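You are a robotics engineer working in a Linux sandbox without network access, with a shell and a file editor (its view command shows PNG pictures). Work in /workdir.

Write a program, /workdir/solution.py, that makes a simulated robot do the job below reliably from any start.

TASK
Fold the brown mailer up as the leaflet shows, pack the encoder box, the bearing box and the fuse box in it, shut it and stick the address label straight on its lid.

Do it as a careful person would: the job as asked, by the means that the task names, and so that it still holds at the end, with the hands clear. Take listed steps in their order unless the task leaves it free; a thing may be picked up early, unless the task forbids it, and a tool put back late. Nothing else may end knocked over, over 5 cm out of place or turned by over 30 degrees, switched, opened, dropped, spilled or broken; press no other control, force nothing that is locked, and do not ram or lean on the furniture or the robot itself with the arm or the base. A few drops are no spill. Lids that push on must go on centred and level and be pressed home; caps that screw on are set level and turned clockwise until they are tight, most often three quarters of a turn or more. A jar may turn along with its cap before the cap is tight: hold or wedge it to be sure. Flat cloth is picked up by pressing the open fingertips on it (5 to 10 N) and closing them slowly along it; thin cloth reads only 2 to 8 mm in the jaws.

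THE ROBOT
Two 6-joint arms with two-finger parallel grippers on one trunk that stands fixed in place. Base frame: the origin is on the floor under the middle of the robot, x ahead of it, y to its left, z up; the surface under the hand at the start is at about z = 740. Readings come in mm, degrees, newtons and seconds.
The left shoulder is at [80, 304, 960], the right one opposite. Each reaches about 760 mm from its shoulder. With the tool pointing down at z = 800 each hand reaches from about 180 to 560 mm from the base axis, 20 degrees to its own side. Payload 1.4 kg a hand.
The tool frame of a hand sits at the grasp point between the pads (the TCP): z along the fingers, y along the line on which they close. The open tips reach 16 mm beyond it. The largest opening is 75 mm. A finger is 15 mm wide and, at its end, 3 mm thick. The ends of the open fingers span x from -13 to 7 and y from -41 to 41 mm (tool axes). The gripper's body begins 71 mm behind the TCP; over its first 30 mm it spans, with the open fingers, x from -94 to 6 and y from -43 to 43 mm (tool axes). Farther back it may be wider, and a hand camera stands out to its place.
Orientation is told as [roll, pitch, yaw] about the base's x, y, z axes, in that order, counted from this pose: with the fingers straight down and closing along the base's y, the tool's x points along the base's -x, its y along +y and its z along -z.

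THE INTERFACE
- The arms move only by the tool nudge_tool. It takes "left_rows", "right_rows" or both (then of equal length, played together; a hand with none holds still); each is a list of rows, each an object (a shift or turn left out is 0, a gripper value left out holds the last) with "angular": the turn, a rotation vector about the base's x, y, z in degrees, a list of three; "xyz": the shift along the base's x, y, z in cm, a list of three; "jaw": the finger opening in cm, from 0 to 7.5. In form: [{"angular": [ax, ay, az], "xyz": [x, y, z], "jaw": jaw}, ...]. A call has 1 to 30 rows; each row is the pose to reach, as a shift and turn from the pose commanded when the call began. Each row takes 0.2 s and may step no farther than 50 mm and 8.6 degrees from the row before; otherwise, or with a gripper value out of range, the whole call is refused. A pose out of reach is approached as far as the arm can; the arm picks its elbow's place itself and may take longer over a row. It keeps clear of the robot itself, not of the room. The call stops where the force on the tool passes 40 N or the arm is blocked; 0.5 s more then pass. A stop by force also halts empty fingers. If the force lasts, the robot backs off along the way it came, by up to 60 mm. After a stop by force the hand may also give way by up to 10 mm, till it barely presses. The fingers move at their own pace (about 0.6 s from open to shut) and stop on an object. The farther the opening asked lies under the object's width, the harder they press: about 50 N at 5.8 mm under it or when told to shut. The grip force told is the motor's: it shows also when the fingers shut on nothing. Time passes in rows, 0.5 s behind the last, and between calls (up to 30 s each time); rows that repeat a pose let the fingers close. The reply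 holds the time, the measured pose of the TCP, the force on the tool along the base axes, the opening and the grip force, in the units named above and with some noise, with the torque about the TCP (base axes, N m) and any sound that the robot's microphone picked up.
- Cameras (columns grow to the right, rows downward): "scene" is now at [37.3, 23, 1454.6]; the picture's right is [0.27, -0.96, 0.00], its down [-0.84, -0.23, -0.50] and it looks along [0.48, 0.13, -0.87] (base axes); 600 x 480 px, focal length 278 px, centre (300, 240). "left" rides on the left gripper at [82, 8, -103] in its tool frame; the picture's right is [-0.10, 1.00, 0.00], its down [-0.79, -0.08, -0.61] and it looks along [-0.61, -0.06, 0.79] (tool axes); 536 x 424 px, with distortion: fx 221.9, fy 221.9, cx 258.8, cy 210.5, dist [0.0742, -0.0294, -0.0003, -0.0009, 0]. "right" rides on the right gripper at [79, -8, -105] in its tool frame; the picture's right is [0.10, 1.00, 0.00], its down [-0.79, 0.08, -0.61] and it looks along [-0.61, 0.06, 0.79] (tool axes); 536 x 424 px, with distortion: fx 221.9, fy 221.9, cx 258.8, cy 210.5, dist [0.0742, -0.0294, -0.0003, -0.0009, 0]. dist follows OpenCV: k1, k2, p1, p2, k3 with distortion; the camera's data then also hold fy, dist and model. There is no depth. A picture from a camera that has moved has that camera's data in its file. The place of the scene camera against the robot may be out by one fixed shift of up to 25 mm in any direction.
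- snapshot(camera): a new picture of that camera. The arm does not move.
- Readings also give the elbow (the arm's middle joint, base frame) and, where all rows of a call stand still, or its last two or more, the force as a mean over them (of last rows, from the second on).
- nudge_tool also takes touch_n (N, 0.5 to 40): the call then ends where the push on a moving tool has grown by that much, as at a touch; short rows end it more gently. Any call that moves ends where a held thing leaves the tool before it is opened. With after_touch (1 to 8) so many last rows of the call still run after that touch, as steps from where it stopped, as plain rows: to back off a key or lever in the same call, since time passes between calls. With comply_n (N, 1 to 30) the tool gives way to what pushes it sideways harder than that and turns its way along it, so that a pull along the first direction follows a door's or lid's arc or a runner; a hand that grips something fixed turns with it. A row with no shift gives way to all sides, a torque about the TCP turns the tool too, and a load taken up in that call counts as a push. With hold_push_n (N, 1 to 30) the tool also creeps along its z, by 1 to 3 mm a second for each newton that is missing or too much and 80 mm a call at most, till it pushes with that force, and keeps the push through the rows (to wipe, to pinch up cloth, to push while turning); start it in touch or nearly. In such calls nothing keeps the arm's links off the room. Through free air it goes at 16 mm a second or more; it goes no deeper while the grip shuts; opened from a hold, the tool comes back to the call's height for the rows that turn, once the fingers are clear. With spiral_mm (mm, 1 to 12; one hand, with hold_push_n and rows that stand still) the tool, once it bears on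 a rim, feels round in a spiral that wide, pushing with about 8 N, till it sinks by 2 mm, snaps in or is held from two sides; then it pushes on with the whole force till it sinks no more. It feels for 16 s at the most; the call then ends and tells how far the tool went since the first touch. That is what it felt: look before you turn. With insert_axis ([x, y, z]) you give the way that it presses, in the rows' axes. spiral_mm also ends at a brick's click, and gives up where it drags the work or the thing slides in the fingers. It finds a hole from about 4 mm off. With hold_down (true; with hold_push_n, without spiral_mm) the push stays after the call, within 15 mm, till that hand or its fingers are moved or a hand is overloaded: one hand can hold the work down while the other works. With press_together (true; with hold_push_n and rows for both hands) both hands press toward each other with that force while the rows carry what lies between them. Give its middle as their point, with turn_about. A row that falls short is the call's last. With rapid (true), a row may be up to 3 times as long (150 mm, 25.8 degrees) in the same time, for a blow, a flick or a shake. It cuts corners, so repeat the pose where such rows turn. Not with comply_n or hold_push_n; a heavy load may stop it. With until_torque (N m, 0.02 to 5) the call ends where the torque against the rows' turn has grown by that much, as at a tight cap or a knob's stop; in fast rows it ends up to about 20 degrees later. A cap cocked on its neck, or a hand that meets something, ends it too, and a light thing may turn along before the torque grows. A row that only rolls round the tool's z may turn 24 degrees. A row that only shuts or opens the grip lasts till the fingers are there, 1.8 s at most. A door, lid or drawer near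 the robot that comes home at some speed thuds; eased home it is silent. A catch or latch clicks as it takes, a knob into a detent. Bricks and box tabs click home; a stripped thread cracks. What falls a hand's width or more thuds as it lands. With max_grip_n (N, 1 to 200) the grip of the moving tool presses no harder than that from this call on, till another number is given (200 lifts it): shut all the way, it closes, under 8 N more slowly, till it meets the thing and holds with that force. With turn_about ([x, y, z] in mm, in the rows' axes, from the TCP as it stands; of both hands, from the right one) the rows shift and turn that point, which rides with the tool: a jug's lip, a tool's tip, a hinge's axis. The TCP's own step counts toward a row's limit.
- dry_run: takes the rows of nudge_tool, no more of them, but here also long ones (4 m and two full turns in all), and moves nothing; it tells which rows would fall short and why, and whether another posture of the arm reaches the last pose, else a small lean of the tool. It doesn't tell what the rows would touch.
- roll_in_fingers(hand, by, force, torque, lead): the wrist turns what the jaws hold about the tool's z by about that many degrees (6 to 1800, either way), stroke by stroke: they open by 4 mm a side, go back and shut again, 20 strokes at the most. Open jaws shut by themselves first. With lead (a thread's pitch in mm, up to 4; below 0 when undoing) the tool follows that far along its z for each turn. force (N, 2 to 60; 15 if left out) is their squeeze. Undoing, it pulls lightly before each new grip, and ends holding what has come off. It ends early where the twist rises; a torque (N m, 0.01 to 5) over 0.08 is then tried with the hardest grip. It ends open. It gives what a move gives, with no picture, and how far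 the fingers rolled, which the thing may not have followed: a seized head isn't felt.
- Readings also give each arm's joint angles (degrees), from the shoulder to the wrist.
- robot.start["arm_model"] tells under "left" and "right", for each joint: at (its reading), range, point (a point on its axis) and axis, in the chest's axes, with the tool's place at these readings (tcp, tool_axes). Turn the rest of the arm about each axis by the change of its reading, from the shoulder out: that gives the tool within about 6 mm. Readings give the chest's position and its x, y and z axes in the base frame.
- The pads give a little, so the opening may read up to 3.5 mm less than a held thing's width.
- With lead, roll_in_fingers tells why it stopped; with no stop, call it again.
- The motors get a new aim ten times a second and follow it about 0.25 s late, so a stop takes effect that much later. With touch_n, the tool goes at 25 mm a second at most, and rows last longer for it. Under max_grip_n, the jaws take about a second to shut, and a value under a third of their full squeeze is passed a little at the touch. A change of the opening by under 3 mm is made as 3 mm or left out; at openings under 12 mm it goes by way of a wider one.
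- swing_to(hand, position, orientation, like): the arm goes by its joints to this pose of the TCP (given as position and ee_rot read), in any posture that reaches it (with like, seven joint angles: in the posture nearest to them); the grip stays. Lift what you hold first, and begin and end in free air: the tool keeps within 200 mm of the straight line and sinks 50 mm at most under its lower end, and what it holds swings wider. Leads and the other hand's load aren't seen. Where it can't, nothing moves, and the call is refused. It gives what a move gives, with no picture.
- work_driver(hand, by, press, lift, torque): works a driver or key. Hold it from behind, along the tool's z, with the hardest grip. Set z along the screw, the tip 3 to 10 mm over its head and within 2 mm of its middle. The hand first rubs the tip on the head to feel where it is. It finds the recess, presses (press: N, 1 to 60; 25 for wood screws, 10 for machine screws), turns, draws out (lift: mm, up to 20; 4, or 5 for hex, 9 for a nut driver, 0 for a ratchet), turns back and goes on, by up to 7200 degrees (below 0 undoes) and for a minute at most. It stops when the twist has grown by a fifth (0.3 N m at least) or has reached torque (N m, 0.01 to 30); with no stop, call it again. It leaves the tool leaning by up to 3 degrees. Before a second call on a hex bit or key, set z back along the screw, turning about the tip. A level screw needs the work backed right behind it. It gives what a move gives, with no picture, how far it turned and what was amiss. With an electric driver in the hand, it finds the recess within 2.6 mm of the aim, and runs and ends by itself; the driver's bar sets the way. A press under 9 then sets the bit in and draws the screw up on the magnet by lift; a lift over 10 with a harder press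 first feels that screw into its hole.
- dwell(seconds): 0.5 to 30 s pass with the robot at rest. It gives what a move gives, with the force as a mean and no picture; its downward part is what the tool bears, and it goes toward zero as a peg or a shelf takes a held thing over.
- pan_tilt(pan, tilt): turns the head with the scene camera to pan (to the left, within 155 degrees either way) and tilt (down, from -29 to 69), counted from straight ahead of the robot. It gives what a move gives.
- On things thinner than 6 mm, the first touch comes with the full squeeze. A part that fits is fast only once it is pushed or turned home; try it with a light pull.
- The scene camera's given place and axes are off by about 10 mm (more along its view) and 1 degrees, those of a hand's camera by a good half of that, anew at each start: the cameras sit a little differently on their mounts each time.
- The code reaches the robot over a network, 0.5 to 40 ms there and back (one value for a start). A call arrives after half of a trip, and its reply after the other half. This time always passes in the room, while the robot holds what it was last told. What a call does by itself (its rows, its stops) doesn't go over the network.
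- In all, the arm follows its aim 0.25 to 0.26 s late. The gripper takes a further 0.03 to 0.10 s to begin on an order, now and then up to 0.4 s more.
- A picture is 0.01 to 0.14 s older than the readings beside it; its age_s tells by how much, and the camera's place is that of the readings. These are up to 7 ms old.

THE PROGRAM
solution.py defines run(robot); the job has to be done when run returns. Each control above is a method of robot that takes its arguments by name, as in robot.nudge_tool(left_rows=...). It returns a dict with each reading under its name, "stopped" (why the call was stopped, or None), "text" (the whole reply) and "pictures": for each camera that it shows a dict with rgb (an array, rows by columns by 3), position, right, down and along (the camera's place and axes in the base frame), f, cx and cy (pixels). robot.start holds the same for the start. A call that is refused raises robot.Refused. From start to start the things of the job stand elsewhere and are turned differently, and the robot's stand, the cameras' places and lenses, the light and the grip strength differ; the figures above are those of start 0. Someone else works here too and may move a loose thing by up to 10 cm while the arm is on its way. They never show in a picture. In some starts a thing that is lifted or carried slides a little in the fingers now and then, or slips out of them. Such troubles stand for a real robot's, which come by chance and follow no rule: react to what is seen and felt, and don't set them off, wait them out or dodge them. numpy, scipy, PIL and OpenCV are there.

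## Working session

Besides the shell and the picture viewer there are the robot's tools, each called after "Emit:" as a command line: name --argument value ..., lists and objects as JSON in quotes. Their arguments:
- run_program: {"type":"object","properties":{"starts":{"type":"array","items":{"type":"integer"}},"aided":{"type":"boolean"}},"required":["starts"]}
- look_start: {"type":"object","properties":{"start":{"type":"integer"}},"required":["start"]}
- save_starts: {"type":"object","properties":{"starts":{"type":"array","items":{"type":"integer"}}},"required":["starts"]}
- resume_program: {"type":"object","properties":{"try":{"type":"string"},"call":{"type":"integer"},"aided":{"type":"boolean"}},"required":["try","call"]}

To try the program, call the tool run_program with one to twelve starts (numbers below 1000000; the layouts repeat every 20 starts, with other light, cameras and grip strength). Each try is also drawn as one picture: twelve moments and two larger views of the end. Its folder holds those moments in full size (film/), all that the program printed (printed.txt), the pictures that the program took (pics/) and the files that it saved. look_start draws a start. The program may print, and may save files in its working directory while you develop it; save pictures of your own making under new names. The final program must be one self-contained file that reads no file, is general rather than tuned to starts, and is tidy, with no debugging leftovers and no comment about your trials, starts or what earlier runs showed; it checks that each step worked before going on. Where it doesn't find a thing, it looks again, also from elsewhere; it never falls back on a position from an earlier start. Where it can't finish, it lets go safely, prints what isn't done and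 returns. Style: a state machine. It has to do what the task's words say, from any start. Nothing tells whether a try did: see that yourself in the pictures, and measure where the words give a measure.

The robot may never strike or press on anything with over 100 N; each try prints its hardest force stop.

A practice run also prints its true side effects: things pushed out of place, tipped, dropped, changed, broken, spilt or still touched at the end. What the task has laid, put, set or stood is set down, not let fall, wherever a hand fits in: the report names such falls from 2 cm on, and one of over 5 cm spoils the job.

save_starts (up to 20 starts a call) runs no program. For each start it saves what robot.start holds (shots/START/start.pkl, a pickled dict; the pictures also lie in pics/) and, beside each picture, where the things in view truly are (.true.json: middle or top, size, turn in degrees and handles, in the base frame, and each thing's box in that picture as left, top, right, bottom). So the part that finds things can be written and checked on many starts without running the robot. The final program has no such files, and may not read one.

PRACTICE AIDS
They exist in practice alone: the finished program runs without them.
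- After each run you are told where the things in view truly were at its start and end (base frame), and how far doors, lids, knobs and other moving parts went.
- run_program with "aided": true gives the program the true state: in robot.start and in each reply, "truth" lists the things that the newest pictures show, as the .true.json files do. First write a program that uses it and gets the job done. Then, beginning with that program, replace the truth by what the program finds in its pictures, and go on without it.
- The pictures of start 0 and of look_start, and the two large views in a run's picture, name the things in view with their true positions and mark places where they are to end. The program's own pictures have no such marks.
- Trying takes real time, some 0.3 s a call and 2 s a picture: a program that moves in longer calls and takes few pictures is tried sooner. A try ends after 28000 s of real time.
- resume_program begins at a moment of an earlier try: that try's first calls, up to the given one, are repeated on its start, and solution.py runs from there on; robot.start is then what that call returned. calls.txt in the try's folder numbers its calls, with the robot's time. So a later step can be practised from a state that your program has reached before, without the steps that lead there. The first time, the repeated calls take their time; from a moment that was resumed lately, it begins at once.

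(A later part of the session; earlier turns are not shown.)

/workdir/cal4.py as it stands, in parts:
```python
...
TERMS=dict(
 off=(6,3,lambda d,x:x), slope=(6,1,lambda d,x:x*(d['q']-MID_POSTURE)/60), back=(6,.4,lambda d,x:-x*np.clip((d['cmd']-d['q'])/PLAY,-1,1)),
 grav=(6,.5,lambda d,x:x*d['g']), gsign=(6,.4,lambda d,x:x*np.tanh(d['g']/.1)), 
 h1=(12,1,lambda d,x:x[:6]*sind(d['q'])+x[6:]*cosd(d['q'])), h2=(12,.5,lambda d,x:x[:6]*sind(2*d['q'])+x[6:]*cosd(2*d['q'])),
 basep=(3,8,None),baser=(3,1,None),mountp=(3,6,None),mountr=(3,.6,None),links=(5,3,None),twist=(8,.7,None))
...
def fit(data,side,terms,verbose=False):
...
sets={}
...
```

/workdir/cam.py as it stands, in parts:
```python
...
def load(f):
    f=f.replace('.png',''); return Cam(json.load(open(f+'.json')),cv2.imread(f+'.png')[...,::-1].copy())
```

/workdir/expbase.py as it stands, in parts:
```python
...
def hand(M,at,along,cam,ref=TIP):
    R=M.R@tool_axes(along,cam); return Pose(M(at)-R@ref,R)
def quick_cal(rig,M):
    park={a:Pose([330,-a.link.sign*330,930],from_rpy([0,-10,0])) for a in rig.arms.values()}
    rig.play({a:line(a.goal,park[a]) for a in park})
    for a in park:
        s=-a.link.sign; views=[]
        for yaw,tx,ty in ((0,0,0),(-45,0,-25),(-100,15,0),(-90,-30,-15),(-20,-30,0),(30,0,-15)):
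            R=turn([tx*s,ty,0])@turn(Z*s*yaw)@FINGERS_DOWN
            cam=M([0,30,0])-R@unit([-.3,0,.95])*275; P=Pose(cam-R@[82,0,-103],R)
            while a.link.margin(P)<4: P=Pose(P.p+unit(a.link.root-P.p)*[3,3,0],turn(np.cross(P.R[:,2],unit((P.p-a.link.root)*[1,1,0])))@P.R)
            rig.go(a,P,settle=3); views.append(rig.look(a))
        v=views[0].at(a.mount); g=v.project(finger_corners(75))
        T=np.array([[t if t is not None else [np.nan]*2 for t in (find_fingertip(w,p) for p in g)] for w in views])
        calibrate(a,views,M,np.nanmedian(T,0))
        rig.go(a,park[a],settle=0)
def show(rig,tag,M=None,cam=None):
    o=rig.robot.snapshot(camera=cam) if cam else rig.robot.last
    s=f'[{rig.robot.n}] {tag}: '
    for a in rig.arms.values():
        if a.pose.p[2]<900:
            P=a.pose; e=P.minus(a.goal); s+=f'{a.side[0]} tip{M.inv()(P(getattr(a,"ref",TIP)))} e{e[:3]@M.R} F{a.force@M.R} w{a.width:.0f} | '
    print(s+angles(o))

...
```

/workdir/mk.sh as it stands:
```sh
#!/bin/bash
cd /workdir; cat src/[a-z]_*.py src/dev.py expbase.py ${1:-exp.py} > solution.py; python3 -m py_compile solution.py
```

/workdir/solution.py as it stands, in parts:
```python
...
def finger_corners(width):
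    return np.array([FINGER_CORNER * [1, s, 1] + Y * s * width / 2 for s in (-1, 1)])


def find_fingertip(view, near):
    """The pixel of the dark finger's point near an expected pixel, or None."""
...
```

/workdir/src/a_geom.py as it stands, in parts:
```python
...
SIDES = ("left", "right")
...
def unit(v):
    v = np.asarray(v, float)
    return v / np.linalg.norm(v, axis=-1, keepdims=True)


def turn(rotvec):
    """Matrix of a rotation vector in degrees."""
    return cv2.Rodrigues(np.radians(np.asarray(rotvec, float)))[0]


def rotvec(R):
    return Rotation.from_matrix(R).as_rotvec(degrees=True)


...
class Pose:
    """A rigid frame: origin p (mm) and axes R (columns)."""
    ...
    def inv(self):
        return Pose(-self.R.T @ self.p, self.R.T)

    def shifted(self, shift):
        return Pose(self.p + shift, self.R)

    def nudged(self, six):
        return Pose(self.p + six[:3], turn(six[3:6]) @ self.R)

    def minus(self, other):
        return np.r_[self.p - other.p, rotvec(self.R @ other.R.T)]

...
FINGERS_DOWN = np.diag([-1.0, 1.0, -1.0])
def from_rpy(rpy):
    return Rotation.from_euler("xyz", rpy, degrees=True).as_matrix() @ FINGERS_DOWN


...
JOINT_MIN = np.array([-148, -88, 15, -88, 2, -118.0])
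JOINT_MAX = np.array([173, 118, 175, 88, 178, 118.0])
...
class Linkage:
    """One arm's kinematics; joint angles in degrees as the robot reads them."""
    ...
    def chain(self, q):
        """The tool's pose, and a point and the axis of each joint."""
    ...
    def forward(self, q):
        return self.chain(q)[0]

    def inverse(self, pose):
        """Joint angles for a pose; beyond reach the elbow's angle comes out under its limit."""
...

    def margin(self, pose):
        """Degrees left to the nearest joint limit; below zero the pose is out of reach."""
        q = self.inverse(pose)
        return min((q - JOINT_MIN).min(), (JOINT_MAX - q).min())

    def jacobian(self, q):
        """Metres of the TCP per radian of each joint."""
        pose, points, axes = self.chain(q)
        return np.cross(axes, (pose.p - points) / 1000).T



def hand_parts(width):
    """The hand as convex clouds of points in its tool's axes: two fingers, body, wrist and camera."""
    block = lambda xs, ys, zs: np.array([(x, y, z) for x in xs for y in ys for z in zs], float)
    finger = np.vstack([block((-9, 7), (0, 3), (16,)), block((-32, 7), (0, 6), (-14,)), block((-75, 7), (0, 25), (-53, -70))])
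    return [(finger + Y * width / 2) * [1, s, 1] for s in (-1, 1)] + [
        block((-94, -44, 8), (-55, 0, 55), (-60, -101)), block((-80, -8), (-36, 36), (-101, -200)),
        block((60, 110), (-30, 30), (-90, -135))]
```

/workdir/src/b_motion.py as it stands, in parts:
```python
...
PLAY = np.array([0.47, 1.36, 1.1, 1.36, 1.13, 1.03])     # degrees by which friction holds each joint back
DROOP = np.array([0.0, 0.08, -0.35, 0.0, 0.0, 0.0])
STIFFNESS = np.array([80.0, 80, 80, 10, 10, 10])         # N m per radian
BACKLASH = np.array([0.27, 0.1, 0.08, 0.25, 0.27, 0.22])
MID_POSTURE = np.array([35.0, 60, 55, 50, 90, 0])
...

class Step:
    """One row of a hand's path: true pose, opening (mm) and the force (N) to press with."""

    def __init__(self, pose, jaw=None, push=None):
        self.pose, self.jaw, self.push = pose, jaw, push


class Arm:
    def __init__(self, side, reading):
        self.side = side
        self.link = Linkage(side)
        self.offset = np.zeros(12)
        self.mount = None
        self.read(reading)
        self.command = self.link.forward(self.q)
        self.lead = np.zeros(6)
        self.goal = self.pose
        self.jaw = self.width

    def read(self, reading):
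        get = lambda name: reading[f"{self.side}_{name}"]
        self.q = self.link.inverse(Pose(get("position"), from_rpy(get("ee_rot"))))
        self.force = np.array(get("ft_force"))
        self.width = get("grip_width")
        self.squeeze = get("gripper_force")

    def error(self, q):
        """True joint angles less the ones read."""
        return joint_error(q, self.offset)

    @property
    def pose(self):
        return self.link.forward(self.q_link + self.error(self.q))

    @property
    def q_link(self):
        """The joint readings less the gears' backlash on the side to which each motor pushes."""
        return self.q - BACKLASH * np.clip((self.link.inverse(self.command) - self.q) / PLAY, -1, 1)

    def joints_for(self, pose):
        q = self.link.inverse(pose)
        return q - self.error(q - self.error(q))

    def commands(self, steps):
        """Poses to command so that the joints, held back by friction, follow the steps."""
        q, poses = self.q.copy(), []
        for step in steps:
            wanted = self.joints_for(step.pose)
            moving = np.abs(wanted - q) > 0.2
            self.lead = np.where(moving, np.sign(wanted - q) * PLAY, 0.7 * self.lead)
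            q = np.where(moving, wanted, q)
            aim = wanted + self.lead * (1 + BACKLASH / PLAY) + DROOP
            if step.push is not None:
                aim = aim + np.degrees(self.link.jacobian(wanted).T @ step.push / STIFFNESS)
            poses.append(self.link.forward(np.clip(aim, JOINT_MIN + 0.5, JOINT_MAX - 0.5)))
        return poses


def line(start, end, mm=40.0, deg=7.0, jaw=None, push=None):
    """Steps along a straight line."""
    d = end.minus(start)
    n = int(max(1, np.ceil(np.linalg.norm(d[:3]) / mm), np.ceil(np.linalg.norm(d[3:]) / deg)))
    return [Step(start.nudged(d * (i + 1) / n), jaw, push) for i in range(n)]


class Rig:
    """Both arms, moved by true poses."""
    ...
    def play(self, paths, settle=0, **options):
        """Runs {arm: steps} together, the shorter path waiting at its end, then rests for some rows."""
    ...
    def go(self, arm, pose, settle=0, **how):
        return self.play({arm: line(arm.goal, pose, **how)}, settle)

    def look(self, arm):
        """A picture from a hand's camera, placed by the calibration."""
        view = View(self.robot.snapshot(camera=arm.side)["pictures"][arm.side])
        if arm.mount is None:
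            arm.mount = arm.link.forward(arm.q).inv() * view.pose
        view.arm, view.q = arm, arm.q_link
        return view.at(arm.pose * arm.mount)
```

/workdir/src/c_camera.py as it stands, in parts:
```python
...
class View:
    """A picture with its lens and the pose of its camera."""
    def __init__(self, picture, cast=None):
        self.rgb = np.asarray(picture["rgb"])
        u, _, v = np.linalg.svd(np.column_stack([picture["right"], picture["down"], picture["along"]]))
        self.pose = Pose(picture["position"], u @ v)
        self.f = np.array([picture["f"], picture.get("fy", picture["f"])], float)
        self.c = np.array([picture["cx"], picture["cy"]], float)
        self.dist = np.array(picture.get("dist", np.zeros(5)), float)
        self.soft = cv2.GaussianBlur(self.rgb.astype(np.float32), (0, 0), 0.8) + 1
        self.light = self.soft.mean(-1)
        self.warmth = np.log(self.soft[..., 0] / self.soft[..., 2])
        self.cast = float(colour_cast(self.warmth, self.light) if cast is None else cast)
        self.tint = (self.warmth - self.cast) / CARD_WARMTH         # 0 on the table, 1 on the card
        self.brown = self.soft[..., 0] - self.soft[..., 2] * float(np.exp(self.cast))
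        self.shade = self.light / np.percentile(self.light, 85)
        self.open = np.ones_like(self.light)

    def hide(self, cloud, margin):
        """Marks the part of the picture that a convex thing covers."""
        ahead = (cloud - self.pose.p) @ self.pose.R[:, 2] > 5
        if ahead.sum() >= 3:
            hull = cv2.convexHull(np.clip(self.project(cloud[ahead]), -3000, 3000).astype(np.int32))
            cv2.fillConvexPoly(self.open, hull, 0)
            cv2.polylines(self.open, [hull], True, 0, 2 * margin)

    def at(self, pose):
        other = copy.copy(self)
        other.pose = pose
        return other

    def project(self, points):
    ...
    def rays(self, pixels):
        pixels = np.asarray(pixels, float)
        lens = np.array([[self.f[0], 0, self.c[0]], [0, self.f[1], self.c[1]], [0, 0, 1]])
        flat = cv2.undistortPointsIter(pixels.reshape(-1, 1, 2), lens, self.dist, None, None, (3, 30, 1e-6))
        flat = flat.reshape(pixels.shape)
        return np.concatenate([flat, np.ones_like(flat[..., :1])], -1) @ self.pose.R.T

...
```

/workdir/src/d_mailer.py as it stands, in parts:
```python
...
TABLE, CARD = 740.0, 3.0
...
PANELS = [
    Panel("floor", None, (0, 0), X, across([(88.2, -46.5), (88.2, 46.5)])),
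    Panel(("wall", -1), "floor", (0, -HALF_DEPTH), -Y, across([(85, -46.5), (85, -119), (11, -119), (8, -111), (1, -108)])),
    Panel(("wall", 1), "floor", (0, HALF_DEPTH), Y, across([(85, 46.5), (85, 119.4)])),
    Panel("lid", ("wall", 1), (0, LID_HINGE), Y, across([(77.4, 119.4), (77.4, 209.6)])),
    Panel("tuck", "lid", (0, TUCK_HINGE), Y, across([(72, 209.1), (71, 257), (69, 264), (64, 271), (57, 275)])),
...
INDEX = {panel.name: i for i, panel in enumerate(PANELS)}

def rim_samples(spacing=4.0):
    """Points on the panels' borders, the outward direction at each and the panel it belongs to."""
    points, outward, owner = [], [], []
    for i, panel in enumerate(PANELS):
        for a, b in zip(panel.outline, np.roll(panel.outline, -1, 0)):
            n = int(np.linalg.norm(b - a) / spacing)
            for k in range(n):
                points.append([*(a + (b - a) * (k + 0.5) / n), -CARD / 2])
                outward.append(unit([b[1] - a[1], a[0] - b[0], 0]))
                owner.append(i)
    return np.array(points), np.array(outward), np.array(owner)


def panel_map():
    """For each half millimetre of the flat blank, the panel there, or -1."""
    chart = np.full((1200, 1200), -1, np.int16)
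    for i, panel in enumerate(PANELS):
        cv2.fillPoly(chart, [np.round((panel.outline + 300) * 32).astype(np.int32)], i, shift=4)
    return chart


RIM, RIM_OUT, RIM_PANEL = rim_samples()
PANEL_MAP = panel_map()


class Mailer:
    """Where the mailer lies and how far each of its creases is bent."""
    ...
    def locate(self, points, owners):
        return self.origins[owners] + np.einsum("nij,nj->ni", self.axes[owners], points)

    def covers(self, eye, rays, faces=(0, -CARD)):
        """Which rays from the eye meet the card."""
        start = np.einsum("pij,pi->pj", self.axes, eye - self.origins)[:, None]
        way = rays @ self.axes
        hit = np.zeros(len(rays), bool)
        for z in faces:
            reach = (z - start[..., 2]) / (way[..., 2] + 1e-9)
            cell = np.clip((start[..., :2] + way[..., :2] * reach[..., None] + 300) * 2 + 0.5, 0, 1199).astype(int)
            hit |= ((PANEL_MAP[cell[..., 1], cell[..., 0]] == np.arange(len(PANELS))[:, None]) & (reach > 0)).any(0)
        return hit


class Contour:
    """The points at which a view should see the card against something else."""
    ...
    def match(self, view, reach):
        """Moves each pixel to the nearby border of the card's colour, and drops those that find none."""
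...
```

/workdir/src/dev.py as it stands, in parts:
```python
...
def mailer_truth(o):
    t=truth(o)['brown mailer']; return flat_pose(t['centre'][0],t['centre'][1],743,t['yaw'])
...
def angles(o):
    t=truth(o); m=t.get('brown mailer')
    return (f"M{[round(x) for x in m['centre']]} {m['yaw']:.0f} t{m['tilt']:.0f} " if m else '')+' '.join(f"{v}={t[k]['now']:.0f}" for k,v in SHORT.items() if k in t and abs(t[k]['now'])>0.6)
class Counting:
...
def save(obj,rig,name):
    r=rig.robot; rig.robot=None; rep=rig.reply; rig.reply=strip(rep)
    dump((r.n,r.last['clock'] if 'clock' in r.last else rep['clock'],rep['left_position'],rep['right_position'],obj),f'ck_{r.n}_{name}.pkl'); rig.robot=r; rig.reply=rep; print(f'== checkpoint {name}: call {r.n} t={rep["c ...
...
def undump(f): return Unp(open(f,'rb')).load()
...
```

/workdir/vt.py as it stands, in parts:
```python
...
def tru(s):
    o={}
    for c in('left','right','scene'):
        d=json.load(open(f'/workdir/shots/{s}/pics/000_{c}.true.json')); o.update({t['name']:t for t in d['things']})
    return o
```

```bash
cd /workdir && cat > t1.py <<'E'
from cal4 import *
import cal4
G=np.array([0,.06,.03,.35,.5,.1]); B=np.array([.21,.1,.04,.1,.14,.1])
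TERMS['basep']=(3,15,None); TERMS['baser']=(3,.3,None)
for k,dd in sets.items():
    for d in dd: d['q0']=d['q']; 
terms=['off','mountp','mountr','basep','baser','fix']
TERMS['fix']=(1,1e-3,lambda d,x:G*d['g']-B*np.clip((d['cmd']-d['q'])/PLAY,-1,1))
for k,dd in sets.items():
    c,e,P=fit(dd,k[1],terms,verbose=True); print(k,round(c),e.std(0))
    link=Linkage(k[1]); mount=(link.forward(dd[0]['q']).inv()*dd[0]['rep']).nudged(np.r_[P['mountp'],P['mountr']])
    v=View(dd[0]['pic']).at(mount); g=v.project(finger_corners(75))
    T=np.array([[t if t is not None else [np.nan]*2 for t in (find_fingertip(View(d['pic']),p) for p in g)] for d in dd])
    print('   tips pred',g.ravel(),'seen',np.nanmedian(T,0).ravel(),'sd',np.nanstd(T,0).ravel(),np.isnan(T[:,:,0]).sum(0))
    r=v.rays(np.nanmedian(T,0)); print('   at z=16',(mount.p+r*(16-mount.p[2])/r[:,2:]).ravel())
E
python3 t1.py
```

```text
      off [ 1.06  0.15 -0.13 -3.45  1.4  -0.5 ] +- 0.58
      mountp [ 5.55  6.51 -4.49] +- 1.29
      mountr [ 0.45  0.14 -0.11] +- 0.57
      basep [-13.17   3.24  -0.59] +- 0.51
      baser [-0.32 -0.92 -0.01] +- 0.3
      fix [0.] +- 0.0
(4, 'left') 90 [0.77 1.22 0.76 0.17 0.22 0.17]
   tips pred [192.33 194.57 309.13 185.32] seen [191.85 195.25 310.57 186.  ] sd [7.73 5.08 1.02 3.04] [8 8]
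   at z=16 [  4.99 -39.47  16.     4.89  39.95  16.  ]
      off [-0.68 -0.    0.06  5.33 -0.44 -1.38] +- 0.58
      mountp [ 3.22 -1.64 -0.09] +- 1.28
      mountr [-0.01  0.15 -0.02] +- 0.57
      basep [19.06  2.99 -6.61] +- 0.63
      baser [-0.15 -0.93 -0.01] +- 0.3
      fix [0.] +- 0.0
(4, 'right') 82 [0.84 1.13 0.63 0.16 0.16 0.17]
   tips pred [200.82 185.89 322.07 196.02] seen [200.16 186.25 323.03 197.  ] sd [0.1  0.31 0.21 0.41] [6 3]
   at z=16 [  5.19 -39.43  16.     4.81  39.83  16.  ]
      off [-0.82 -0.32  0.    0.38 -1.54  6.51] +- 0.58
      mountp [ 8.22  1.96 -6.3 ] +- 1.31
      mountr [-0.49  0.18 -0.29] +- 0.57
      basep [-0.64  2.29 -2.68] +- 0.48
      baser [ 0.18 -0.76  0.01] +- 0.3
      fix [0.] +- 0.0
(8, 'left') 84 [0.76 0.95 0.53 0.14 0.18 0.13]
   tips pred [196.97 196.01 312.28 186.3 ] seen [196.45 196.   313.26 186.25] sd [3.11 6.33 0.21 0.44] [ 8 12]
   at z=16 [  5.54 -39.35  16.     5.47  39.64  16.  ]
      off [ 0.66 -0.33  0.46  2.73  1.35 -1.92] +- 0.58
      mountp [-0.67  4.41 -2.46] +- 1.24
      mountr [-0.21  0.47 -0.17] +- 0.58
      basep [14.14  0.87 -5.22] +- 0.58
      baser [-0.04 -1.1   0.01] +- 0.3
      fix [0.] +- 0.0
(8, 'right') 97 [0.91 0.99 0.52 0.11 0.14 0.18]
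   tips pred [190.7  178.99 313.04 189.69] seen [189.86 179.25 313.69 190.5 ] sd [0.16 0.32 0.09 0.24] [5 3]
   at z=16 [  5.26 -39.53  16.     4.93  39.58  16.  ]
```

```bash
cd /workdir && cp src/d_old.py old/d_old.py && rm src/d_old.py && python3 - <<'E'
s=open('src/b_motion.py').read()
a=s.index('BACKLASH = '); b=s.index('class Step')
s=s[:a]+'''BACKLASH = np.array([0.18, 0.01, 0.0, 0.02, 0.06, 0.03])
FLEX = 0.07                                              # the links' give, as a share of the motors'
SAG = np.array([0.0, 0.06, 0.03, 0.35, 0.5, 0.1])        # degrees per N m of the arm's own weight
MASSES = np.array([1.5, 1.0, 0.45, 0.4, 0.75])
ROW_MM, ROW_DEG, MAX_ROWS = 48.0, 8.3, 30

# What calibration finds for each arm: joint offsets, the shift and turn of its root, those of its camera.
USUAL_ERRORS = np.r_[np.zeros(10), -0.93, np.zeros(7)]
ERROR_SPREAD = np.r_[1, 0.4, 0.4, 4, 2, 4, 15, 8, 8, 0.25, 0.25, 0.25, 5, 5, 5, 0.5, 0.5, 0.5]


'''+s[b:]
a=s.index('class Arm'); b=s.index('    def commands')
s=s[:a]+'''class Arm:
    def __init__(self, side, reading):
        self.side = side
        self.link = Linkage(side)
        self.errors = USUAL_ERRORS.copy()
        self.read(reading)
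        self.command = self.link.forward(self.q)
        self.mount = self.command.inv() * View(reading["pictures"][side]).pose
        self.lead = np.zeros(6)
        self.goal = self.pose
        self.jaw = self.width

    def read(self, reading):
        get = lambda name: reading[f"{self.side}_{name}"]
        self.q = self.link.inverse(Pose(get("position"), from_rpy(get("ee_rot"))))
        self.force = np.array(get("ft_force"))
        self.width = get("grip_width")
        self.squeeze = get("gripper_force")

    def sag(self, q):
        pose, points, axes = self.link.chain(q)
        centres = np.vstack([(points[1:5] + points[2:]) / 2, pose([-35, 0, -95])])
        torques = np.cross((centres - points[:, None]) / 1000, -9.81 * Z) @ axes[..., None]
        return SAG * (np.triu(torques[..., 0], -1) @ MASSES)

    def root(self, errors):
        R = turn(errors[9:12])
        return Pose(self.link.root + errors[6:9] - R @ self.link.root, R)

    def tool(self, joints, errors):
        return self.root(errors) * self.link.forward(joints + errors[:6])

    def camera(self, joints, errors):
        return self.tool(joints, errors) * self.mount.nudged(errors[12:])

    @property
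    def joints(self):
        """The joint readings with what the gears and links give way."""
        lead = self.link.inverse(self.command) - self.q
        return self.q + self.sag(self.q) - BACKLASH * np.clip(lead / PLAY, -1, 1) - FLEX * lead

    @property
    def pose(self):
        return self.tool(self.joints, self.errors)

    def joints_for(self, pose):
        q = self.link.inverse(self.root(self.errors).inv() * pose) - self.errors[:6]
        return q - self.sag(q)

    def margin(self, pose):
        """Degrees left to the nearest joint limit; below zero the pose is out of reach."""
        q = self.joints_for(pose)
        return min((q - JOINT_MIN).min(), (JOINT_MAX - q).min())

    def solids(self):
        """The hand and the forearm as convex clouds of points."""
        pose, points = self.pose, self.link.chain(self.q)[1]
        cube = np.array([(x, y, z) for x in (-1, 1) for y in (-1, 1) for z in (-1, 1)]) * 42
        links = [np.vstack([a + cube, b + cube]) for a, b in zip(points[1:4], points[2:5])]
        return [pose(part) for part in hand_parts(self.width)] + links

'''+s[b:]
s=s.replace('''            aim = wanted + self.lead * (1 + BACKLASH / PLAY) + DROOP
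            if step.push is not None:
                aim = aim + np.degrees(self.link.jacobian(wanted).T @ step.push / STIFFNESS)
''','''            aim = wanted + self.lead * (1 + FLEX + BACKLASH / PLAY) + DROOP
            if step.push is not None:
                aim = aim + (1 + FLEX) * np.degrees(self.link.jacobian(wanted).T @ step.push / STIFFNESS)
''')
a=s.index('    def look(self')
s=s[:a]+'''    def look(self, arm):
        """A picture from a hand's camera, placed by the calibration, with the arms masked out."""
        view = View(self.robot.snapshot(camera=arm.side)["pictures"][arm.side], arm.cast)
        view.pose, view.joints = arm.camera(arm.joints, arm.errors), arm.joints
        for other in self.arms.values():
            for solid in other.solids()[:3 if other is arm else None]:
                view.hide(solid, 5)
        return view
'''
s=s.replace("        self.lead = np.zeros(6)\n        self.goal","        self.cast = None\n        self.lead = np.zeros(6)\n        self.goal")
open('src/b_motion.py','w').write(s)

s=open('src/a_geom.py').read()
a=s.index('    def margin'); b=s.index('    def jacobian')
s=s[:a]+s[b:]
s=s.replace("\n\n\n\ndef hand_parts","\n\n\ndef hand_parts")
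open('src/a_geom.py','w').write(s)

s=open('src/c_camera.py').read()
s=s.replace('''        self.open = np.ones_like(self.light)
''','''        self.open = np.ones_like(self.light)
        self.doubt = np.array([1.2] * 3 + [0.2] * 3)                # of the camera's pose: mm and degrees
''')
s=s.replace('''    def at(self, pose):''','''    def card(self):
        """At half size: 1 where the picture shows card, -1 where it shows something else, 0 where it cannot tell."""
        vote = np.clip(3 * self.tint - 1.5, -1, 1) * np.clip(self.shade * 6 - 0.8, 0, 1) * self.open
        vote[self.tint > 3.2] = 0
        return vote[::2, ::2]

    def at(self, pose):''')
open('src/c_camera.py','w').write(s)

s=open('src/d_mailer.py').read()
s=s.replace('''    def covers(self''','''    def changed(self, change):
        return Mailer(self.place + change[:3], self.angles + change[3:])

    def silhouette(self, view):
        """The pixels that it covers, at half size."""
        mask = np.zeros_like(view.light[::2, ::2], np.uint8)
        pixels = np.round(np.clip(view.project(self.locate(CORNERS, CORNER_PANEL)), -4000, 4000) * 8).astype(np.int32)
        for i in range(len(PANELS)):
            cv2.fillPoly(mask, [pixels[CORNER_PANEL == i]], 1, shift=4)
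        return mask > 0

    def covers(self''')
s=s.replace('''PANEL_MAP = panel_map()
''','''CORNERS, _, CORNER_PANEL = rim_samples(45.0, 0.0)
PANEL_MAP = panel_map()
''')
s=s.replace("def rim_samples(spacing=4.0):","def rim_samples(spacing=4.0, phase=0.5):")
s=s.replace("            n = int(np.linalg.norm(b - a) / spacing)\n","            n = int(np.linalg.norm(b - a) / spacing) + (phase == 0)\n").replace("(k + 0.5) / n), -CARD / 2","(k + phase) / n), -CARD / 2")
open('src/d_mailer.py','w').write(s)
E
cat > src/e_fit.py <<'E'


# ------------------------------------------------- fitting it to the pictures

PIXEL_NOISE = 2.0       # of one border point, allowing for the errors that its neighbours share


def doubts(shift=0.0, yaw=0.0, angles=()):
    """The spread of the mailer's place and of the named creases' angles."""
    doubt = np.r_[shift, shift, yaw, np.zeros(len(PANELS))]
    for name in angles:
        doubt[3 + INDEX[name]] = angles[name]
    return doubt


def slopes(function, x, step=0.05):
    value = function(x)
    return value, np.column_stack([(function(x + step * way) - value) / step for way in np.eye(len(x))])


def robust_step(misses, J, x, spread, scale):
    """The change of x that best removes the misses, outliers aside, and the information it rests on."""
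    change = np.zeros(len(x))
    for _ in range(6):
        weight = 1 / (1 + ((misses + J @ change) / scale) ** 2)
        information = J.T @ (J * weight[:, None])
        change = -np.linalg.solve(information + np.diag(spread ** -2.0), J.T @ (misses * weight) + x / spread ** 2)
    return change, information


class Fit:
    """Lays the mailer onto some views, each unknown held near its guess by its spread."""

    def __init__(self, views, guess, doubt):
        self.given, self.guess, self.free = views, guess, np.nonzero(doubt)[0]
        self.spread = np.concatenate([doubt[self.free]] + [view.doubt for view in views])
        self.x = np.zeros(len(self.spread))
        self.search()
        for reach in (9, 6, 4, 3):
            self.refine(reach)
        self.mailer, self.views = self.state(self.x)

    def state(self, x):
        change = np.zeros(3 + len(PANELS))
        change[self.free] = x[:len(self.free)]
        nudges = x[len(self.free):].reshape(-1, 6)
        return self.guess.changed(change), [v.at(v.pose.nudged(six)) for v, six in zip(self.given, nudges)]

    def search(self):
        """Tries the doubtful unknowns one by one for the silhouette that holds the most card."""
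        votes = [view.card() for view in self.given]

        def score(x):
            mailer, views = self.state(x)
            held = sum(vote[mailer.silhouette(view)].sum() for vote, view in zip(votes, views))
            return held - 5 * ((x / self.spread) ** 2).sum()

        best = score(self.x)
        for share in (0.8, 0.4, 0.2, 0.1):
            for i in np.nonzero(self.spread * share > 0.7)[0]:
                tries = [self.x + np.eye(len(self.x))[i] * self.spread[i] * share * k for k in (-3, -2, -1, 1, 2, 3)]
                scores = [score(x) for x in tries]
                if max(scores) > best:
                    best, self.x = max(scores), tries[int(np.argmax(scores))]

    def refine(self, reach):
        mailer, views = self.state(self.x)
        expected = [Contour(view, mailer) for view in views]
        self.expected = sum(len(c.index) for c in expected)
        self.contours = [c.match(view, reach) for c, view in zip(expected, views)]

        def misses(x):
            mailer, views = self.state(x)
            return np.concatenate([c.misses(v, mailer) * c.weight for c, v in zip(self.contours, views)]) / PIXEL_NOISE

        value, J = slopes(misses, self.x)
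        change, self.information = robust_step(value, J, self.x, self.spread, reach / 4 / PIXEL_NOISE)
        self.x = self.x + change
        self.agreeing = int((np.abs(value + J @ change) * PIXEL_NOISE < 1).sum())

    def spread_left(self):
        """How uncertain the mailer's place and angles still are."""
        variance = np.diag(np.linalg.inv(self.information + np.diag(self.spread ** -2.0)))
        left = np.zeros(3 + len(PANELS))
        left[self.free] = np.sqrt(variance[:len(self.free)])
        return left


# --------------------------------------------------------------- calibration

FINGER_CORNERS = np.array([[5.1, -39.6, 16], [5.1, 39.6, 16]])      # the open fingers' points as their camera sees them


def find_fingertip(view, near):
    """The pixel of a dark finger's point near an expected pixel, or NaN."""
    x0, y0 = np.round(near).astype(int) - [30, 35]
    patch = cv2.resize(view.light[y0:y0 + 75, x0:x0 + 60], None, fx=4, fy=4, interpolation=cv2.INTER_CUBIC)
    dark, bright = np.percentile(patch[-40:], 15), np.percentile(patch[:60], 50)
    labels = cv2.connectedComponents((patch < (dark + bright) / 2).astype(np.uint8))[1]
    roots = labels[-1][labels[-1] > 0]
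    if bright > 1.8 * dark and len(roots):
        ys, xs = np.nonzero(labels == np.bincount(roots).argmax())
        top = ys.min()
        if top >= 4 and np.ptp(xs[ys < top + 30]) <= 70:
            return (np.array([xs[ys < top + 8].mean(), top - 0.5]) + 0.5) / 4 - 0.5 + [x0, y0]
    return np.full(2, np.nan)


class Sighting:
    """Where a hand's camera was against the flat blank, and how well the picture tells it."""

    def __init__(self, arm, view, blank):
        self.arm, self.joints, self.view = arm, view.joints, view
        fit = Fit([view], blank, doubts())
        self.camera, self.agreeing = blank.pose.inv() * fit.views[0].pose, fit.agreeing
        spread = np.linalg.inv(fit.information + 1e-4 * np.eye(6)) + np.diag([0.3] * 3 + [0.06] * 3) ** 2
        self.weight = np.linalg.cholesky(np.linalg.inv(spread)).T
        expected = view.at(arm.mount.nudged(arm.errors[12:])).project(FINGER_CORNERS)
        self.tips = np.array([find_fingertip(view, pixel) for pixel in expected])

    def misses(self, errors, blank):
        tips = self.view.at(self.arm.mount.nudged(errors[12:])).project(FINGER_CORNERS) - self.tips
        pose = self.arm.camera(self.joints, errors).minus(blank.pose * self.camera)
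        return np.r_[self.weight @ pose, np.nan_to_num(tips).ravel() / 1.5]


def calibrate(arms, sightings, blank):
    """Sets the arms' errors to agree with the sightings; returns the blank's place and the typical miss."""
    spread = np.r_[30, 30, 10, np.tile(ERROR_SPREAD, len(arms))]
    errors = lambda x: dict(zip(arms, x[3:].reshape(len(arms), -1) + USUAL_ERRORS))

    def misses(x):
        placed, each = Mailer(blank.place + x[:3]), errors(x)
        return np.concatenate([s.misses(each[s.arm], placed) for s in sightings])

    x = np.zeros(len(spread))
    for scale in (50, 10, 3, 2):
        value, J = slopes(misses, x)
        x = x + robust_step(value, J, x, spread, scale)[0]
    for arm in arms:
        arm.errors = errors(x)[arm]
    return Mailer(blank.place + x[:3]), float(np.median(np.abs(misses(x).reshape(-1, 10)[:, :6])))
E
./mk.sh; cat > t1.py <<'E'
from vt import *
np.set_printoptions(precision=1)
D=undump('cal3.pkl')
for s,(data,M) in D.items():
    st=pickle.load(open(f'shots/{s}/start.pkl','rb')); arms={k:Arm(k,st) for k in SIDES}
    blank=Mailer([M.p[0]+8,M.p[1]-6,M.yaw+2]); S=[]; t=time.time()
    for d in data:
        a=arms[d['side']]; a.q=d['q']; a.command=a.link.forward(d['cmd']); a.width=75
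        v=View(d['pic']); v.pose,v.joints=a.camera(a.joints,a.errors),a.joints
        for p in a.solids()[:3]: v.hide(p,5)
        v.doubt=np.array([12.]*3+[4.]*3); S.append(Sighting(a,v,blank)); S[-1].ok=np.abs(S[-1].camera.minus(M.inv()*d['cam'])[:3]).max()
    print('t/view',(time.time()-t)/len(S),'bad',[(i,x.agreeing,data[i]['n'],round(x.ok)) for i,x in enumerate(S) if x.ok>3])
    S=[x for x in S if x.agreeing>70]; t=time.time()
    B,e=calibrate(list(arms.values()),S,blank); print(B.place-[*M.p[:2],M.yaw],e,time.time()-t); full={a:a.errors.copy() for a in arms.values()}
    for a in full: print(a.errors)
    rng=np.random.default_rng(0)
    for n in (4,6,9):
      for rep in range(3):
        sub=[x for a in full for x in rng.choice([y for y in S if y.arm is a],n,replace=False)]
        b,e=calibrate(list(arms.values()),sub,blank)
        E=np.array([(b.pose.inv()*x.arm.tool(x.joints,x.arm.errors)).minus(B.pose.inv()*x.arm.tool(x.joints,full[x.arm])) for x in S])
        print(n,round(e,2),'rms',np.sqrt((E**2).mean(0)),'max',np.abs(E).max(0))
E
python3 t1.py
```

```text
t/view 0.13530342368518605 bad [(36, 207, 208, 4)]
[-2.  -0.4  0.5] 0.45567854257985596 4.883681535720825
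[  0.5   0.1  -0.   -3.5   1.4  -0.7 -17.3  -0.3  -0.6  -0.3  -0.9  -0.    5.8   6.7  -4.5   0.4   0.2  -0.3]
[-0.2  0.   0.   5.3 -0.4 -1.1 19.8 -0.1 -6.7 -0.1 -1.  -0.   3.7 -2.4  0.2  0.1  0.1 -0.3]
4 0.36 rms [0.5 0.5 0.7 0.1 0.1 0.2] max [1.2 1.2 1.2 0.2 0.1 0.3]
4 0.38 rms [0.3 0.6 0.7 0.1 0.1 0.2] max [1.  1.6 1.7 0.3 0.3 0.4]
4 0.41 rms [0.7 0.8 0.7 0.1 0.2 0.3] max [1.6 1.6 1.3 0.2 0.3 0.4]
6 0.32 rms [0.2 0.2 0.5 0.1 0.1 0.2] max [0.5 0.6 0.7 0.1 0.2 0.4]
6 0.29 rms [0.5 0.2 0.3 0.1 0.  0.2] max [0.9 0.6 0.7 0.1 0.1 0.2]
6 0.28 rms [0.2 0.1 0.3 0.1 0.  0. ] max [0.4 0.3 0.6 0.1 0.1 0. ]
9 0.44 rms [0.4 0.2 0.3 0.  0.1 0.1] max [0.8 0.6 0.9 0.1 0.2 0.1]
9 0.35 rms [0.3 0.2 0.4 0.1 0.1 0. ] max [0.8 0.5 0.7 0.2 0.2 0.1]
9 0.42 rms [0.3 0.3 0.2 0.  0.1 0.1] max [0.8 0.6 0.5 0.1 0.2 0.2]
t/view 0.10431172917870914 bad []
[-4.9 -7.  -0.7] 0.5664428605577714 3.2136693000793457
[-0.1 -0.1 -0.1  0.4 -1.5  6.5 -2.   0.9 -3.3  0.1 -0.9  0.   7.3  2.3 -6.5 -0.7  0.2 -0.3]
[-0.1 -0.3  0.4  2.7  1.4 -1.8  5.2 -0.8 -5.4 -0.  -1.2 -0.  -0.3  3.8 -2.7 -0.2  0.4 -0.3]
4 0.51 rms [0.8 0.2 0.3 0.1 0.1 0.1] max [1.2 0.6 0.8 0.2 0.1 0.2]
4 0.35 rms [0.6 0.8 0.2 0.1 0.1 0.1] max [1.6 2.3 0.4 0.3 0.3 0.2]
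4 0.36 rms [0.4 0.8 0.8 0.1 0.1 0.1] max [1.2 1.4 1.4 0.2 0.1 0.1]
6 0.36 rms [0.6 0.3 0.5 0.  0.1 0.1] max [1.1 0.6 1.1 0.1 0.1 0.2]
6 0.44 rms [0.4 0.4 0.4 0.1 0.1 0.1] max [1.  1.2 1.  0.3 0.2 0.2]
6 0.33 rms [0.4 0.5 0.7 0.1 0.1 0. ] max [1.  0.8 1.2 0.2 0.2 0. ]
9 0.46 rms [0.6 0.3 0.3 0.  0.  0.1] max [0.9 0.6 0.7 0.2 0.1 0.1]
9 0.47 rms [0.2 0.2 0.2 0.  0.  0.1] max [0.4 0.5 0.5 0.1 0.1 0.1]
9 0.49 rms [0.4 0.2 0.2 0.1 0.1 0. ] max [1.  0.7 0.4 0.2 0.2 0. ]
```

```bash
cd /workdir && awk '/^def run/{p=1} p' runs/022_start4/solution.py; python3 - <<'E'
from vt import *
for s in range(20):
    t=tru(s); m=t['brown mailer']; print(s,np.round(m['centre'][:2]),round(m['yaw']),end=' | ')
E
```

```text
def run(robot):
    robot,rig,M=resume(robot); L,R=rig.left,rig.right
    M=mailer_truth(robot.snapshot(camera='scene'))
    straddle(rig,L,M,[-40,-47.5,0],-Y,-X,33)
    M=mailer_truth(robot.last)
    rig.go(L,L.goal.shifted(Z*20))
    straddle(rig,L,M,[-170,-22,0],-X,-Y,33)
    M=mailer_truth(robot.last); show(rig,'lifted',M)
    def P(v,z,t=25): return hand(M,[-10,v,z],[0.15,sind(t),-cosd(t)],-X)
    rig.play({L:line(L.goal,P(-135,70),jaw=0)},max_grip_n=200)
    press(rig,R,hand(M,[5,95,0],[-.45,0,-1],X))
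    rig.go(L,P(-133,5),mm=15,settle=1); show(rig,'hold',M)
    def arc(a,r=62,lag=8): return Step(P(-46.5-r*cosd(a-lag),max(r*sind(a-lag),5)+3),push=M.R@[0,sind(a),cosd(a)]*crease(176,a)/r*(a>20))
    rig.go(L,arc(14,70).pose,mm=4)
    follow(rig,{L:[arc(b,np.interp(b,[14,45],[70,62])) for b in np.arange(19,96,5)]},tag='up',M=M)
    rig.play({L:line(L.goal,P(-125,70))+line(P(-125,70),P(-125,110))}); show(rig,'free',M)
    retreat(rig,R,40)
    M=mailer_truth(robot.snapshot(camera='scene'))
    press(rig,R,hand(M,[60,0,0],[-.45,0,-1],X))
    phi=truth(robot.last)['front wall']['now']
    s=np.array([0,-cosd(phi),sind(phi)]); n=np.array([0,sind(phi),cosd(phi)])
    def E(w,r=30,off=4,sv=32):
        N=X*sind(w)+n*cosd(w)
        p=np.array([-85,-46.5,-1.5])+s*sv+r*(-X*cosd(w)+n*sind(w))-off*N
        p[2]=max(p[2],7)
        return Step(hand(M,p,[sind(50),0,-cosd(50)],-Y),push=M.R@N*crease(67,w)/r)
    A=E(-15).pose.shifted(M.R@[-35,0,0])
    rig.play({L:line(L.goal,A.shifted(Z*80))+line(A.shifted(Z*80),A,mm=20)+line(A,E(-15).pose,mm=10)},settle=1); show(rig,'ear start',M,'left')
    follow(rig,{L:[E(w) for w in np.arange(-7.5,113,7.5)]},tag='ear',M=M)
    retreat(rig,L,80,settle=1); show(rig,'ear free',M,'left')
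    save((rig,M),rig,'ear')
    M=mailer_truth(robot.last)
    def U(x,z,t,w=0):
        p,L.ref=fpose(M,[-88.2+x,0,z-1.5],-X,-t,-Y,w); return p
    rig.play({L:line(L.goal,U(-175,70,40))+line(U(-175,70,40),U(-168,9,52),mm=20)},settle=1)
    rig.go(L,U(-138,8,52),mm=6,settle=1); show(rig,'under',M,'left')
    save((rig,M),rig,'under')
    key=np.array([(3,8,52,0),(30,20,55,0),(45,30,55,0),(60,50,55,10),(68,75,48,30),(72,100,35,50),(78,125,15,70),(85,145,0,70)],float)
    st=[]
    for k in np.arange(.25,len(key)-.99,.25):
        t1,t2,t,w=[np.interp(k,range(len(key)),key[:,i]) for i in range(4)]
        a=t1+t2; N=np.array([sind(a),cosd(a)]); r=np.interp(a,[0,180,230],[58,56,50]); p=chainP(t1,t2,r)-3*N
        st.append(Step(U(p[0],p[1],t,w),jaw=w,push=M.R@[N[0],0,N[1]]*crease(88,t2/2)/r))
    follow(rig,{L:st},tag='curl',M=M)
    show(rig,'curled',M,'left')
    save((rig,M),rig,'curled')
0 [333. 198.] -127 | 1 [427. -65.] 126 | 2 [ 479. -148.] -97 | 3 [342. -99.] -97 | 4 [381.  39.] -94 | 5 [372. -97.] -54 | 6 [438. -82.] 167 | 7 [384. -92.] -105 | 8 [494.   6.] 116 | 9 [297. 105.] -91 | 10 [554. -13.] 86 | 11 [411. -59.] 147 | 12 [374. 130.] -83 | 13 [312.  77.] -59 | 14 [236.  -8.] -89 | 15 [269. -53.] -81 | 16 [ 424. -104.] 179 | 17 [ 419. -168.] -50 | 18 [464.  -8.] -32 | 19 [451.   8.] -73 | 
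```

```bash
cd /workdir && python3 - <<'E'
s=open('expbase.py').read()
a=s.index('def quick_cal'); b=s.index('def show')
s=s[:a]+'''def quick_cal(rig,blank):
    park={a:Pose([330,-a.link.sign*330,930],from_rpy([0,-10,0])) for a in rig.arms.values()}
    rig.play({a:line(a.goal,park[a]) for a in park}); S=[]
    for a in park:
        s=-a.link.sign
        for yaw,tx,ty,d in ((0,0,0,290),(-45,0,-25,230),(-100,15,0,290),(-90,-30,-15,200),(-20,-35,0,230),(30,0,-15,260),(0,-10,10,190)):
            R=turn([tx*s,ty,0])@turn(Z*s*yaw)@FINGERS_DOWN
            cam=blank.pose([0,30,0])-R@unit([-.3,0,.95])*d; P=Pose(cam-R@[82,0,-103],R)
            P.p[2]=max(P.p[2],815)
            while a.margin(P)<4: P=Pose(P.p+unit(a.link.root-P.p)*[3,3,0],turn(np.cross(P.R[:,2],unit((P.p-a.link.root)*[1,1,0])))@P.R)
            rig.go(a,P,settle=2); v=rig.look(a); v.doubt=np.array([12.]*3+[4.]*3); S.append(Sighting(a,v,blank))
        rig.go(a,park[a],settle=0)
        a.cast=float(np.median([x.view.cast for x in S if x.arm is a]))
    print([x.agreeing for x in S])
    B,e=calibrate(list(park),[x for x in S if x.agreeing>70],blank); print('cal',B.place,e)
    for a in park: print(a.errors)
    return B
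def to_truth(rig,B,M):
    """re-gauges the calibration so that the blank lies where the truth says"""
    G=M*B.pose.inv()
    for a in rig.arms.values():
        T=G*a.root(a.errors); a.errors[9:12]=rotvec(T.R); a.errors[6:9]=T(a.link.root)-a.link.root; a.goal=a.pose
'''+s[b:]
open('expbase.py','w').write(s)
E
cat > exp.py <<'E'
def run(robot):
    robot=Counting(robot); rig=Rig(robot)
    M=mailer_truth(robot.start)
    B=quick_cal(rig,Mailer([*M.p[:2],M.yaw])); to_truth(rig,B,M)
    save((rig,M),rig,'cal')
    for a in (rig.left,rig.right):
        s=a.link.sign
        for at,al,cam in (([0,0,0],[0,0,-1],X*s),([s*200,0,0],[-s*1.2,0,-1],-Y),([s*30,-80,0],[0,.4,-1],X*s)):
            H=hand(M,at,al,cam)
            rig.play({a:line(a.goal,H.shifted(Z*60),jaw=0)+line(H.shifted(Z*60),H.shifted(Z*10),mm=20)},settle=1); show(rig,'above',M)
            for N in (3,10,20):
                rig.play({a:[Step(H,push=-Z*N)]*2},settle=1); show(rig,f'N{N}',M)
            rig.go(a,H.shifted(Z*70))
        rig.go(a,Pose([330,-a.link.sign*330,930],from_rpy([0,-10,0])))
E
./mk.sh
```

```text
(no output)
```

Emit:
run_program --starts '[4]' --aided true

```text
start 4: the program ran to its end; ended at 111 s after 63 calls; force stops 3, the hardest at 52 N; side effects: none; picture: runs/025_start4/film.png
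truly, at the start (base frame, mm): brown mailer middle [381.0, 39.0, 741.0], turned -94.0 degrees; encoder box middle [578.0, 373.0, 748.0], turned 28.0 degrees; brown mailer inside top [385.0, 39.0, 743.0], turned -94.0 degrees; bearing box middle [576.0, 457.0, 748.0], turned 180.0 degrees; fuse box middle [517.0, 258.0, 748.0], turned -120.0 degrees; address label middle [377.0, -287.0, 815.0], turned -67.0 degrees; label feeder middle [420.0, -268.0, 777.0], turned -67.0 degrees; brown mailer right inner wall middle [368.0, -165.0, 741.0], turned to -0.0 degrees (shut 90.0, open 0.0); brown mailer right wall top middle [371.0, -126.0, 741.0], turned to -0.0 degrees (shut 90.0, open 0.0); brown mailer right outer wall middle [373.0, -86.0, 741.0], turned to -0.0 degrees (shut 90.0, open 0.0); brown mailer right front ear middle [293.0, -61.0, 741.0], turned to -0.0 degrees (shut 90.0, open 0.0); brown mailer right back ear middle [456.0, -71.0, 741.0], turned to 0.0 degrees (shut 90.0, open 0.0); brown mailer left inner wall middle [394.0, 242.0, 741.0], turned to -0.0 degrees (shut 90.0, open 0.0); brown mailer right lid wing middle [537.0, -74.0, 741.0], turned to 0.0 degrees (shut 90.0, open 0.0)
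truly, at the end (base frame, mm): brown mailer middle [381.0, 40.0, 742.0], turned -94.0 degrees; encoder box middle [578.0, 373.0, 748.0], turned 28.0 degrees; brown mailer inside top [385.0, 39.0, 743.0], turned -94.0 degrees; bearing box middle [576.0, 457.0, 748.0], turned 180.0 degrees; fuse box middle [517.0, 258.0, 748.0], turned -120.0 degrees; address label middle [377.0, -287.0, 815.0], turned -67.0 degrees; label feeder middle [420.0, -268.0, 777.0], turned -67.0 degrees; brown mailer left inner wall middle [394.0, 243.0, 741.0], turned to 0.2 degrees (shut 90.0, open 0.0); brown mailer left wall top middle [392.0, 204.0, 742.0], turned to -0.2 degrees (shut 90.0, open 0.0); brown mailer right inner wall middle [367.0, -164.0, 742.0], turned to -0.0 degrees (shut 90.0, open 0.0); brown mailer left outer wall middle [389.0, 164.0, 742.0], turned to 0.0 degrees (shut 90.0, open 0.0); brown mailer left front ear middle [307.0, 150.0, 742.0], turned to 0.0 degrees (shut 90.0, open 0.0); brown mailer right wall top middle [370.0, -125.0, 742.0], turned to -0.0 degrees (shut 90.0, open 0.0); brown mailer left back ear middle [469.0, 139.0, 742.0], turned to 0.0 degrees (shut 90.0, open 0.0); brown mailer right outer wall middle [373.0, -85.0, 742.0], turned to 0.0 degrees (shut 90.0, open 0.0); brown mailer right front ear middle [293.0, -60.0, 742.0], turned to 0.0 degrees (shut 90.0, open 0.0)
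truly, parts that move: brown mailer right inner wall turns from 90 (shut) to 0 (open) degrees: -0 at the start, -0 to -0 on the way, -0 at the end; brown mailer right wall top turns from 90 (shut) to 0 (open) degrees: -0 at the start, -0 to -0 on the way, -0 at the end; brown mailer right outer wall turns from 90 (shut) to 0 (open) degrees: -0 at the start, -0 to -0 on the way, 0 at the end; brown mailer right front ear turns from 90 (shut) to 0 (open) degrees: -0 at the start, -0 to -0 on the way, 0 at the end; brown mailer right back ear turns from 90 (shut) to 0 (open) degrees: 0 at the start, 0 to 0 on the way, 0 at the end; brown mailer left inner wall turns from 90 (shut) to 0 (open) degrees: -0 at the start, -0 to 0.2 on the way, 0.2 at the end; brown mailer right lid wing turns from 90 (shut) to 0 (open) degrees: 0 at the start, 0 to 0 on the way, 0 at the end; brown mailer left wall top turns from 90 (shut) to 0 (open) degrees: -0 at the start, -0.2 to -0 on the way, -0.2 at the end
3    6.2] e[-3.  -1.2 -3.7] F[ 0.5 -0.9  1.8] w0 | M[381, 39, 742] -94 t0 
[38] N3: l tip[-202.5    1.8    1.3] e[-2.5  1.7  1.3] F[ 0.4 -4.7  4.7] w0 | M[381, 39, 742] -94 t0 
[39] N10: l tip[-202.7    1.7    1.2] e[-2.7  1.6  1.3] F[-0.4 -3.2 11. ] w0 | M[381, 39, 742] -94 t0 
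[40] N20: l tip[-202.5    1.5    2.6] e[-2.5  1.4  2.6] F[-0.8 -0.2 21.7] w0 | M[381, 39, 742] -94 t0 
[42] above: l tip[-29.  -83.5   6.1] e[ 0.9 -3.3 -3.8] F[0.5 0.3 3.1] w0 | M[381, 39, 741] -94 t0 
[43] N3: l tip[-30.1 -83.8   0.6] e[-0.1 -3.7  0.6] F[-0.4 -2.8  7.5] w0 | M[381, 39, 741] -94 t0 
[44] N10: l tip[-30.2 -84.    0.5] e[-0.1 -3.8  0.6] F[ 0.3 -2.4 12.6] w0 | M[381, 39, 741] -94 t0 
[45] N20: l tip[-30.8 -82.8   1.3] e[-0.7 -2.6  1.4] F[-0.8 -2.3 22. ] w0 | M[381, 39, 741] -94 t0 
[48] above: r tip[-0.5 -3.   9.7] e[-0.4 -2.9 -0.3] F[-0.7  0.1  1.4] w0 | M[380, 39, 742] -94 t0 
[49] N3: r tip[ 2.6 -4.3 -1.3] e[ 2.4 -4.1 -1.3] F[ 3.4 -2.4  4.1] w0 | M[380, 39, 741] -94 t0 
[50] N10: r tip[ 2.5 -4.4 -1.5] e[ 2.4 -4.2 -1.5] F[ 6.1 -3.8  9.5] w0 | M[380, 39, 741] -94 t0 
[51] N20: r tip[-0.2 -5.6 -2.3] e[-0.2 -5.3 -2.3] F[ 3.  -2.3 18.7] w0 | M[380, 39, 741] -94 t0 
[53] above: r tip[197.9  -1.5  54.7] e[-1.1 -1.5 43.4] F[ 10.  -15.2  31.7] w0 | M[380, 39, 741] -94 t0 
call cut short: stopped in row 3 (right hand): the force on the tool passed its limit at 41 N (the readings are from after the stop); the commanded pose is now the measured one []
[54] N3: r tip[197.5  -1.2  58.1] e[0. 0. 0.] F[ 1.5 -1.7  4.8] w0 | M[380, 39, 741] -94 t0 
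call cut short: stopped in row 4 (right hand): the force on the tool passed its limit at 50 N (the readings are from after the stop); the commanded pose is now the measured one []
[55] N10: r tip[197.9  -1.9  57.4] e[0. 0. 0.] F[-1.2 -1.6  3. ] w0 | M[380, 39, 741] -94 t0 
call cut short: stopped in row 4 (right hand): the force on the tool passed its limit at 52 N (the readings are from after the stop); the commanded pose is now the measured one []
[56] N20: r tip[198.2  -1.8  57.2] e[0. 0. 0.] F[ 0.9 -1.2  5. ] w0 | M[380, 39, 741] -94 t0 
[58] above: r tip[ 31.7 -84.3   0.1] e[  1.6  -4.4 -10. ] F[ 0.1 -0.3  2.7] w0 | M[381, 40, 741] -94 t0 
[59] N3: r tip[ 31.2 -82.8  -0.8] e[ 1.1 -3.  -0.9] F[ 1.  -2.5 10. ] w0 | M[381, 40, 741] -94 t0 
[60] N10: r tip[ 30.3 -83.2  -1.2] e[ 0.3 -3.3 -1.3] F[ 3.4 -2.4 10.1] w0 | M[381, 40, 741] -94 t0 
[61] N20: r tip[ 27.6 -84.1  -1.9] e[-2.4 -4.2 -1.9] F[ 2.3 -2.4 19.8] w0 | M[381, 40, 741] -94 t0
```

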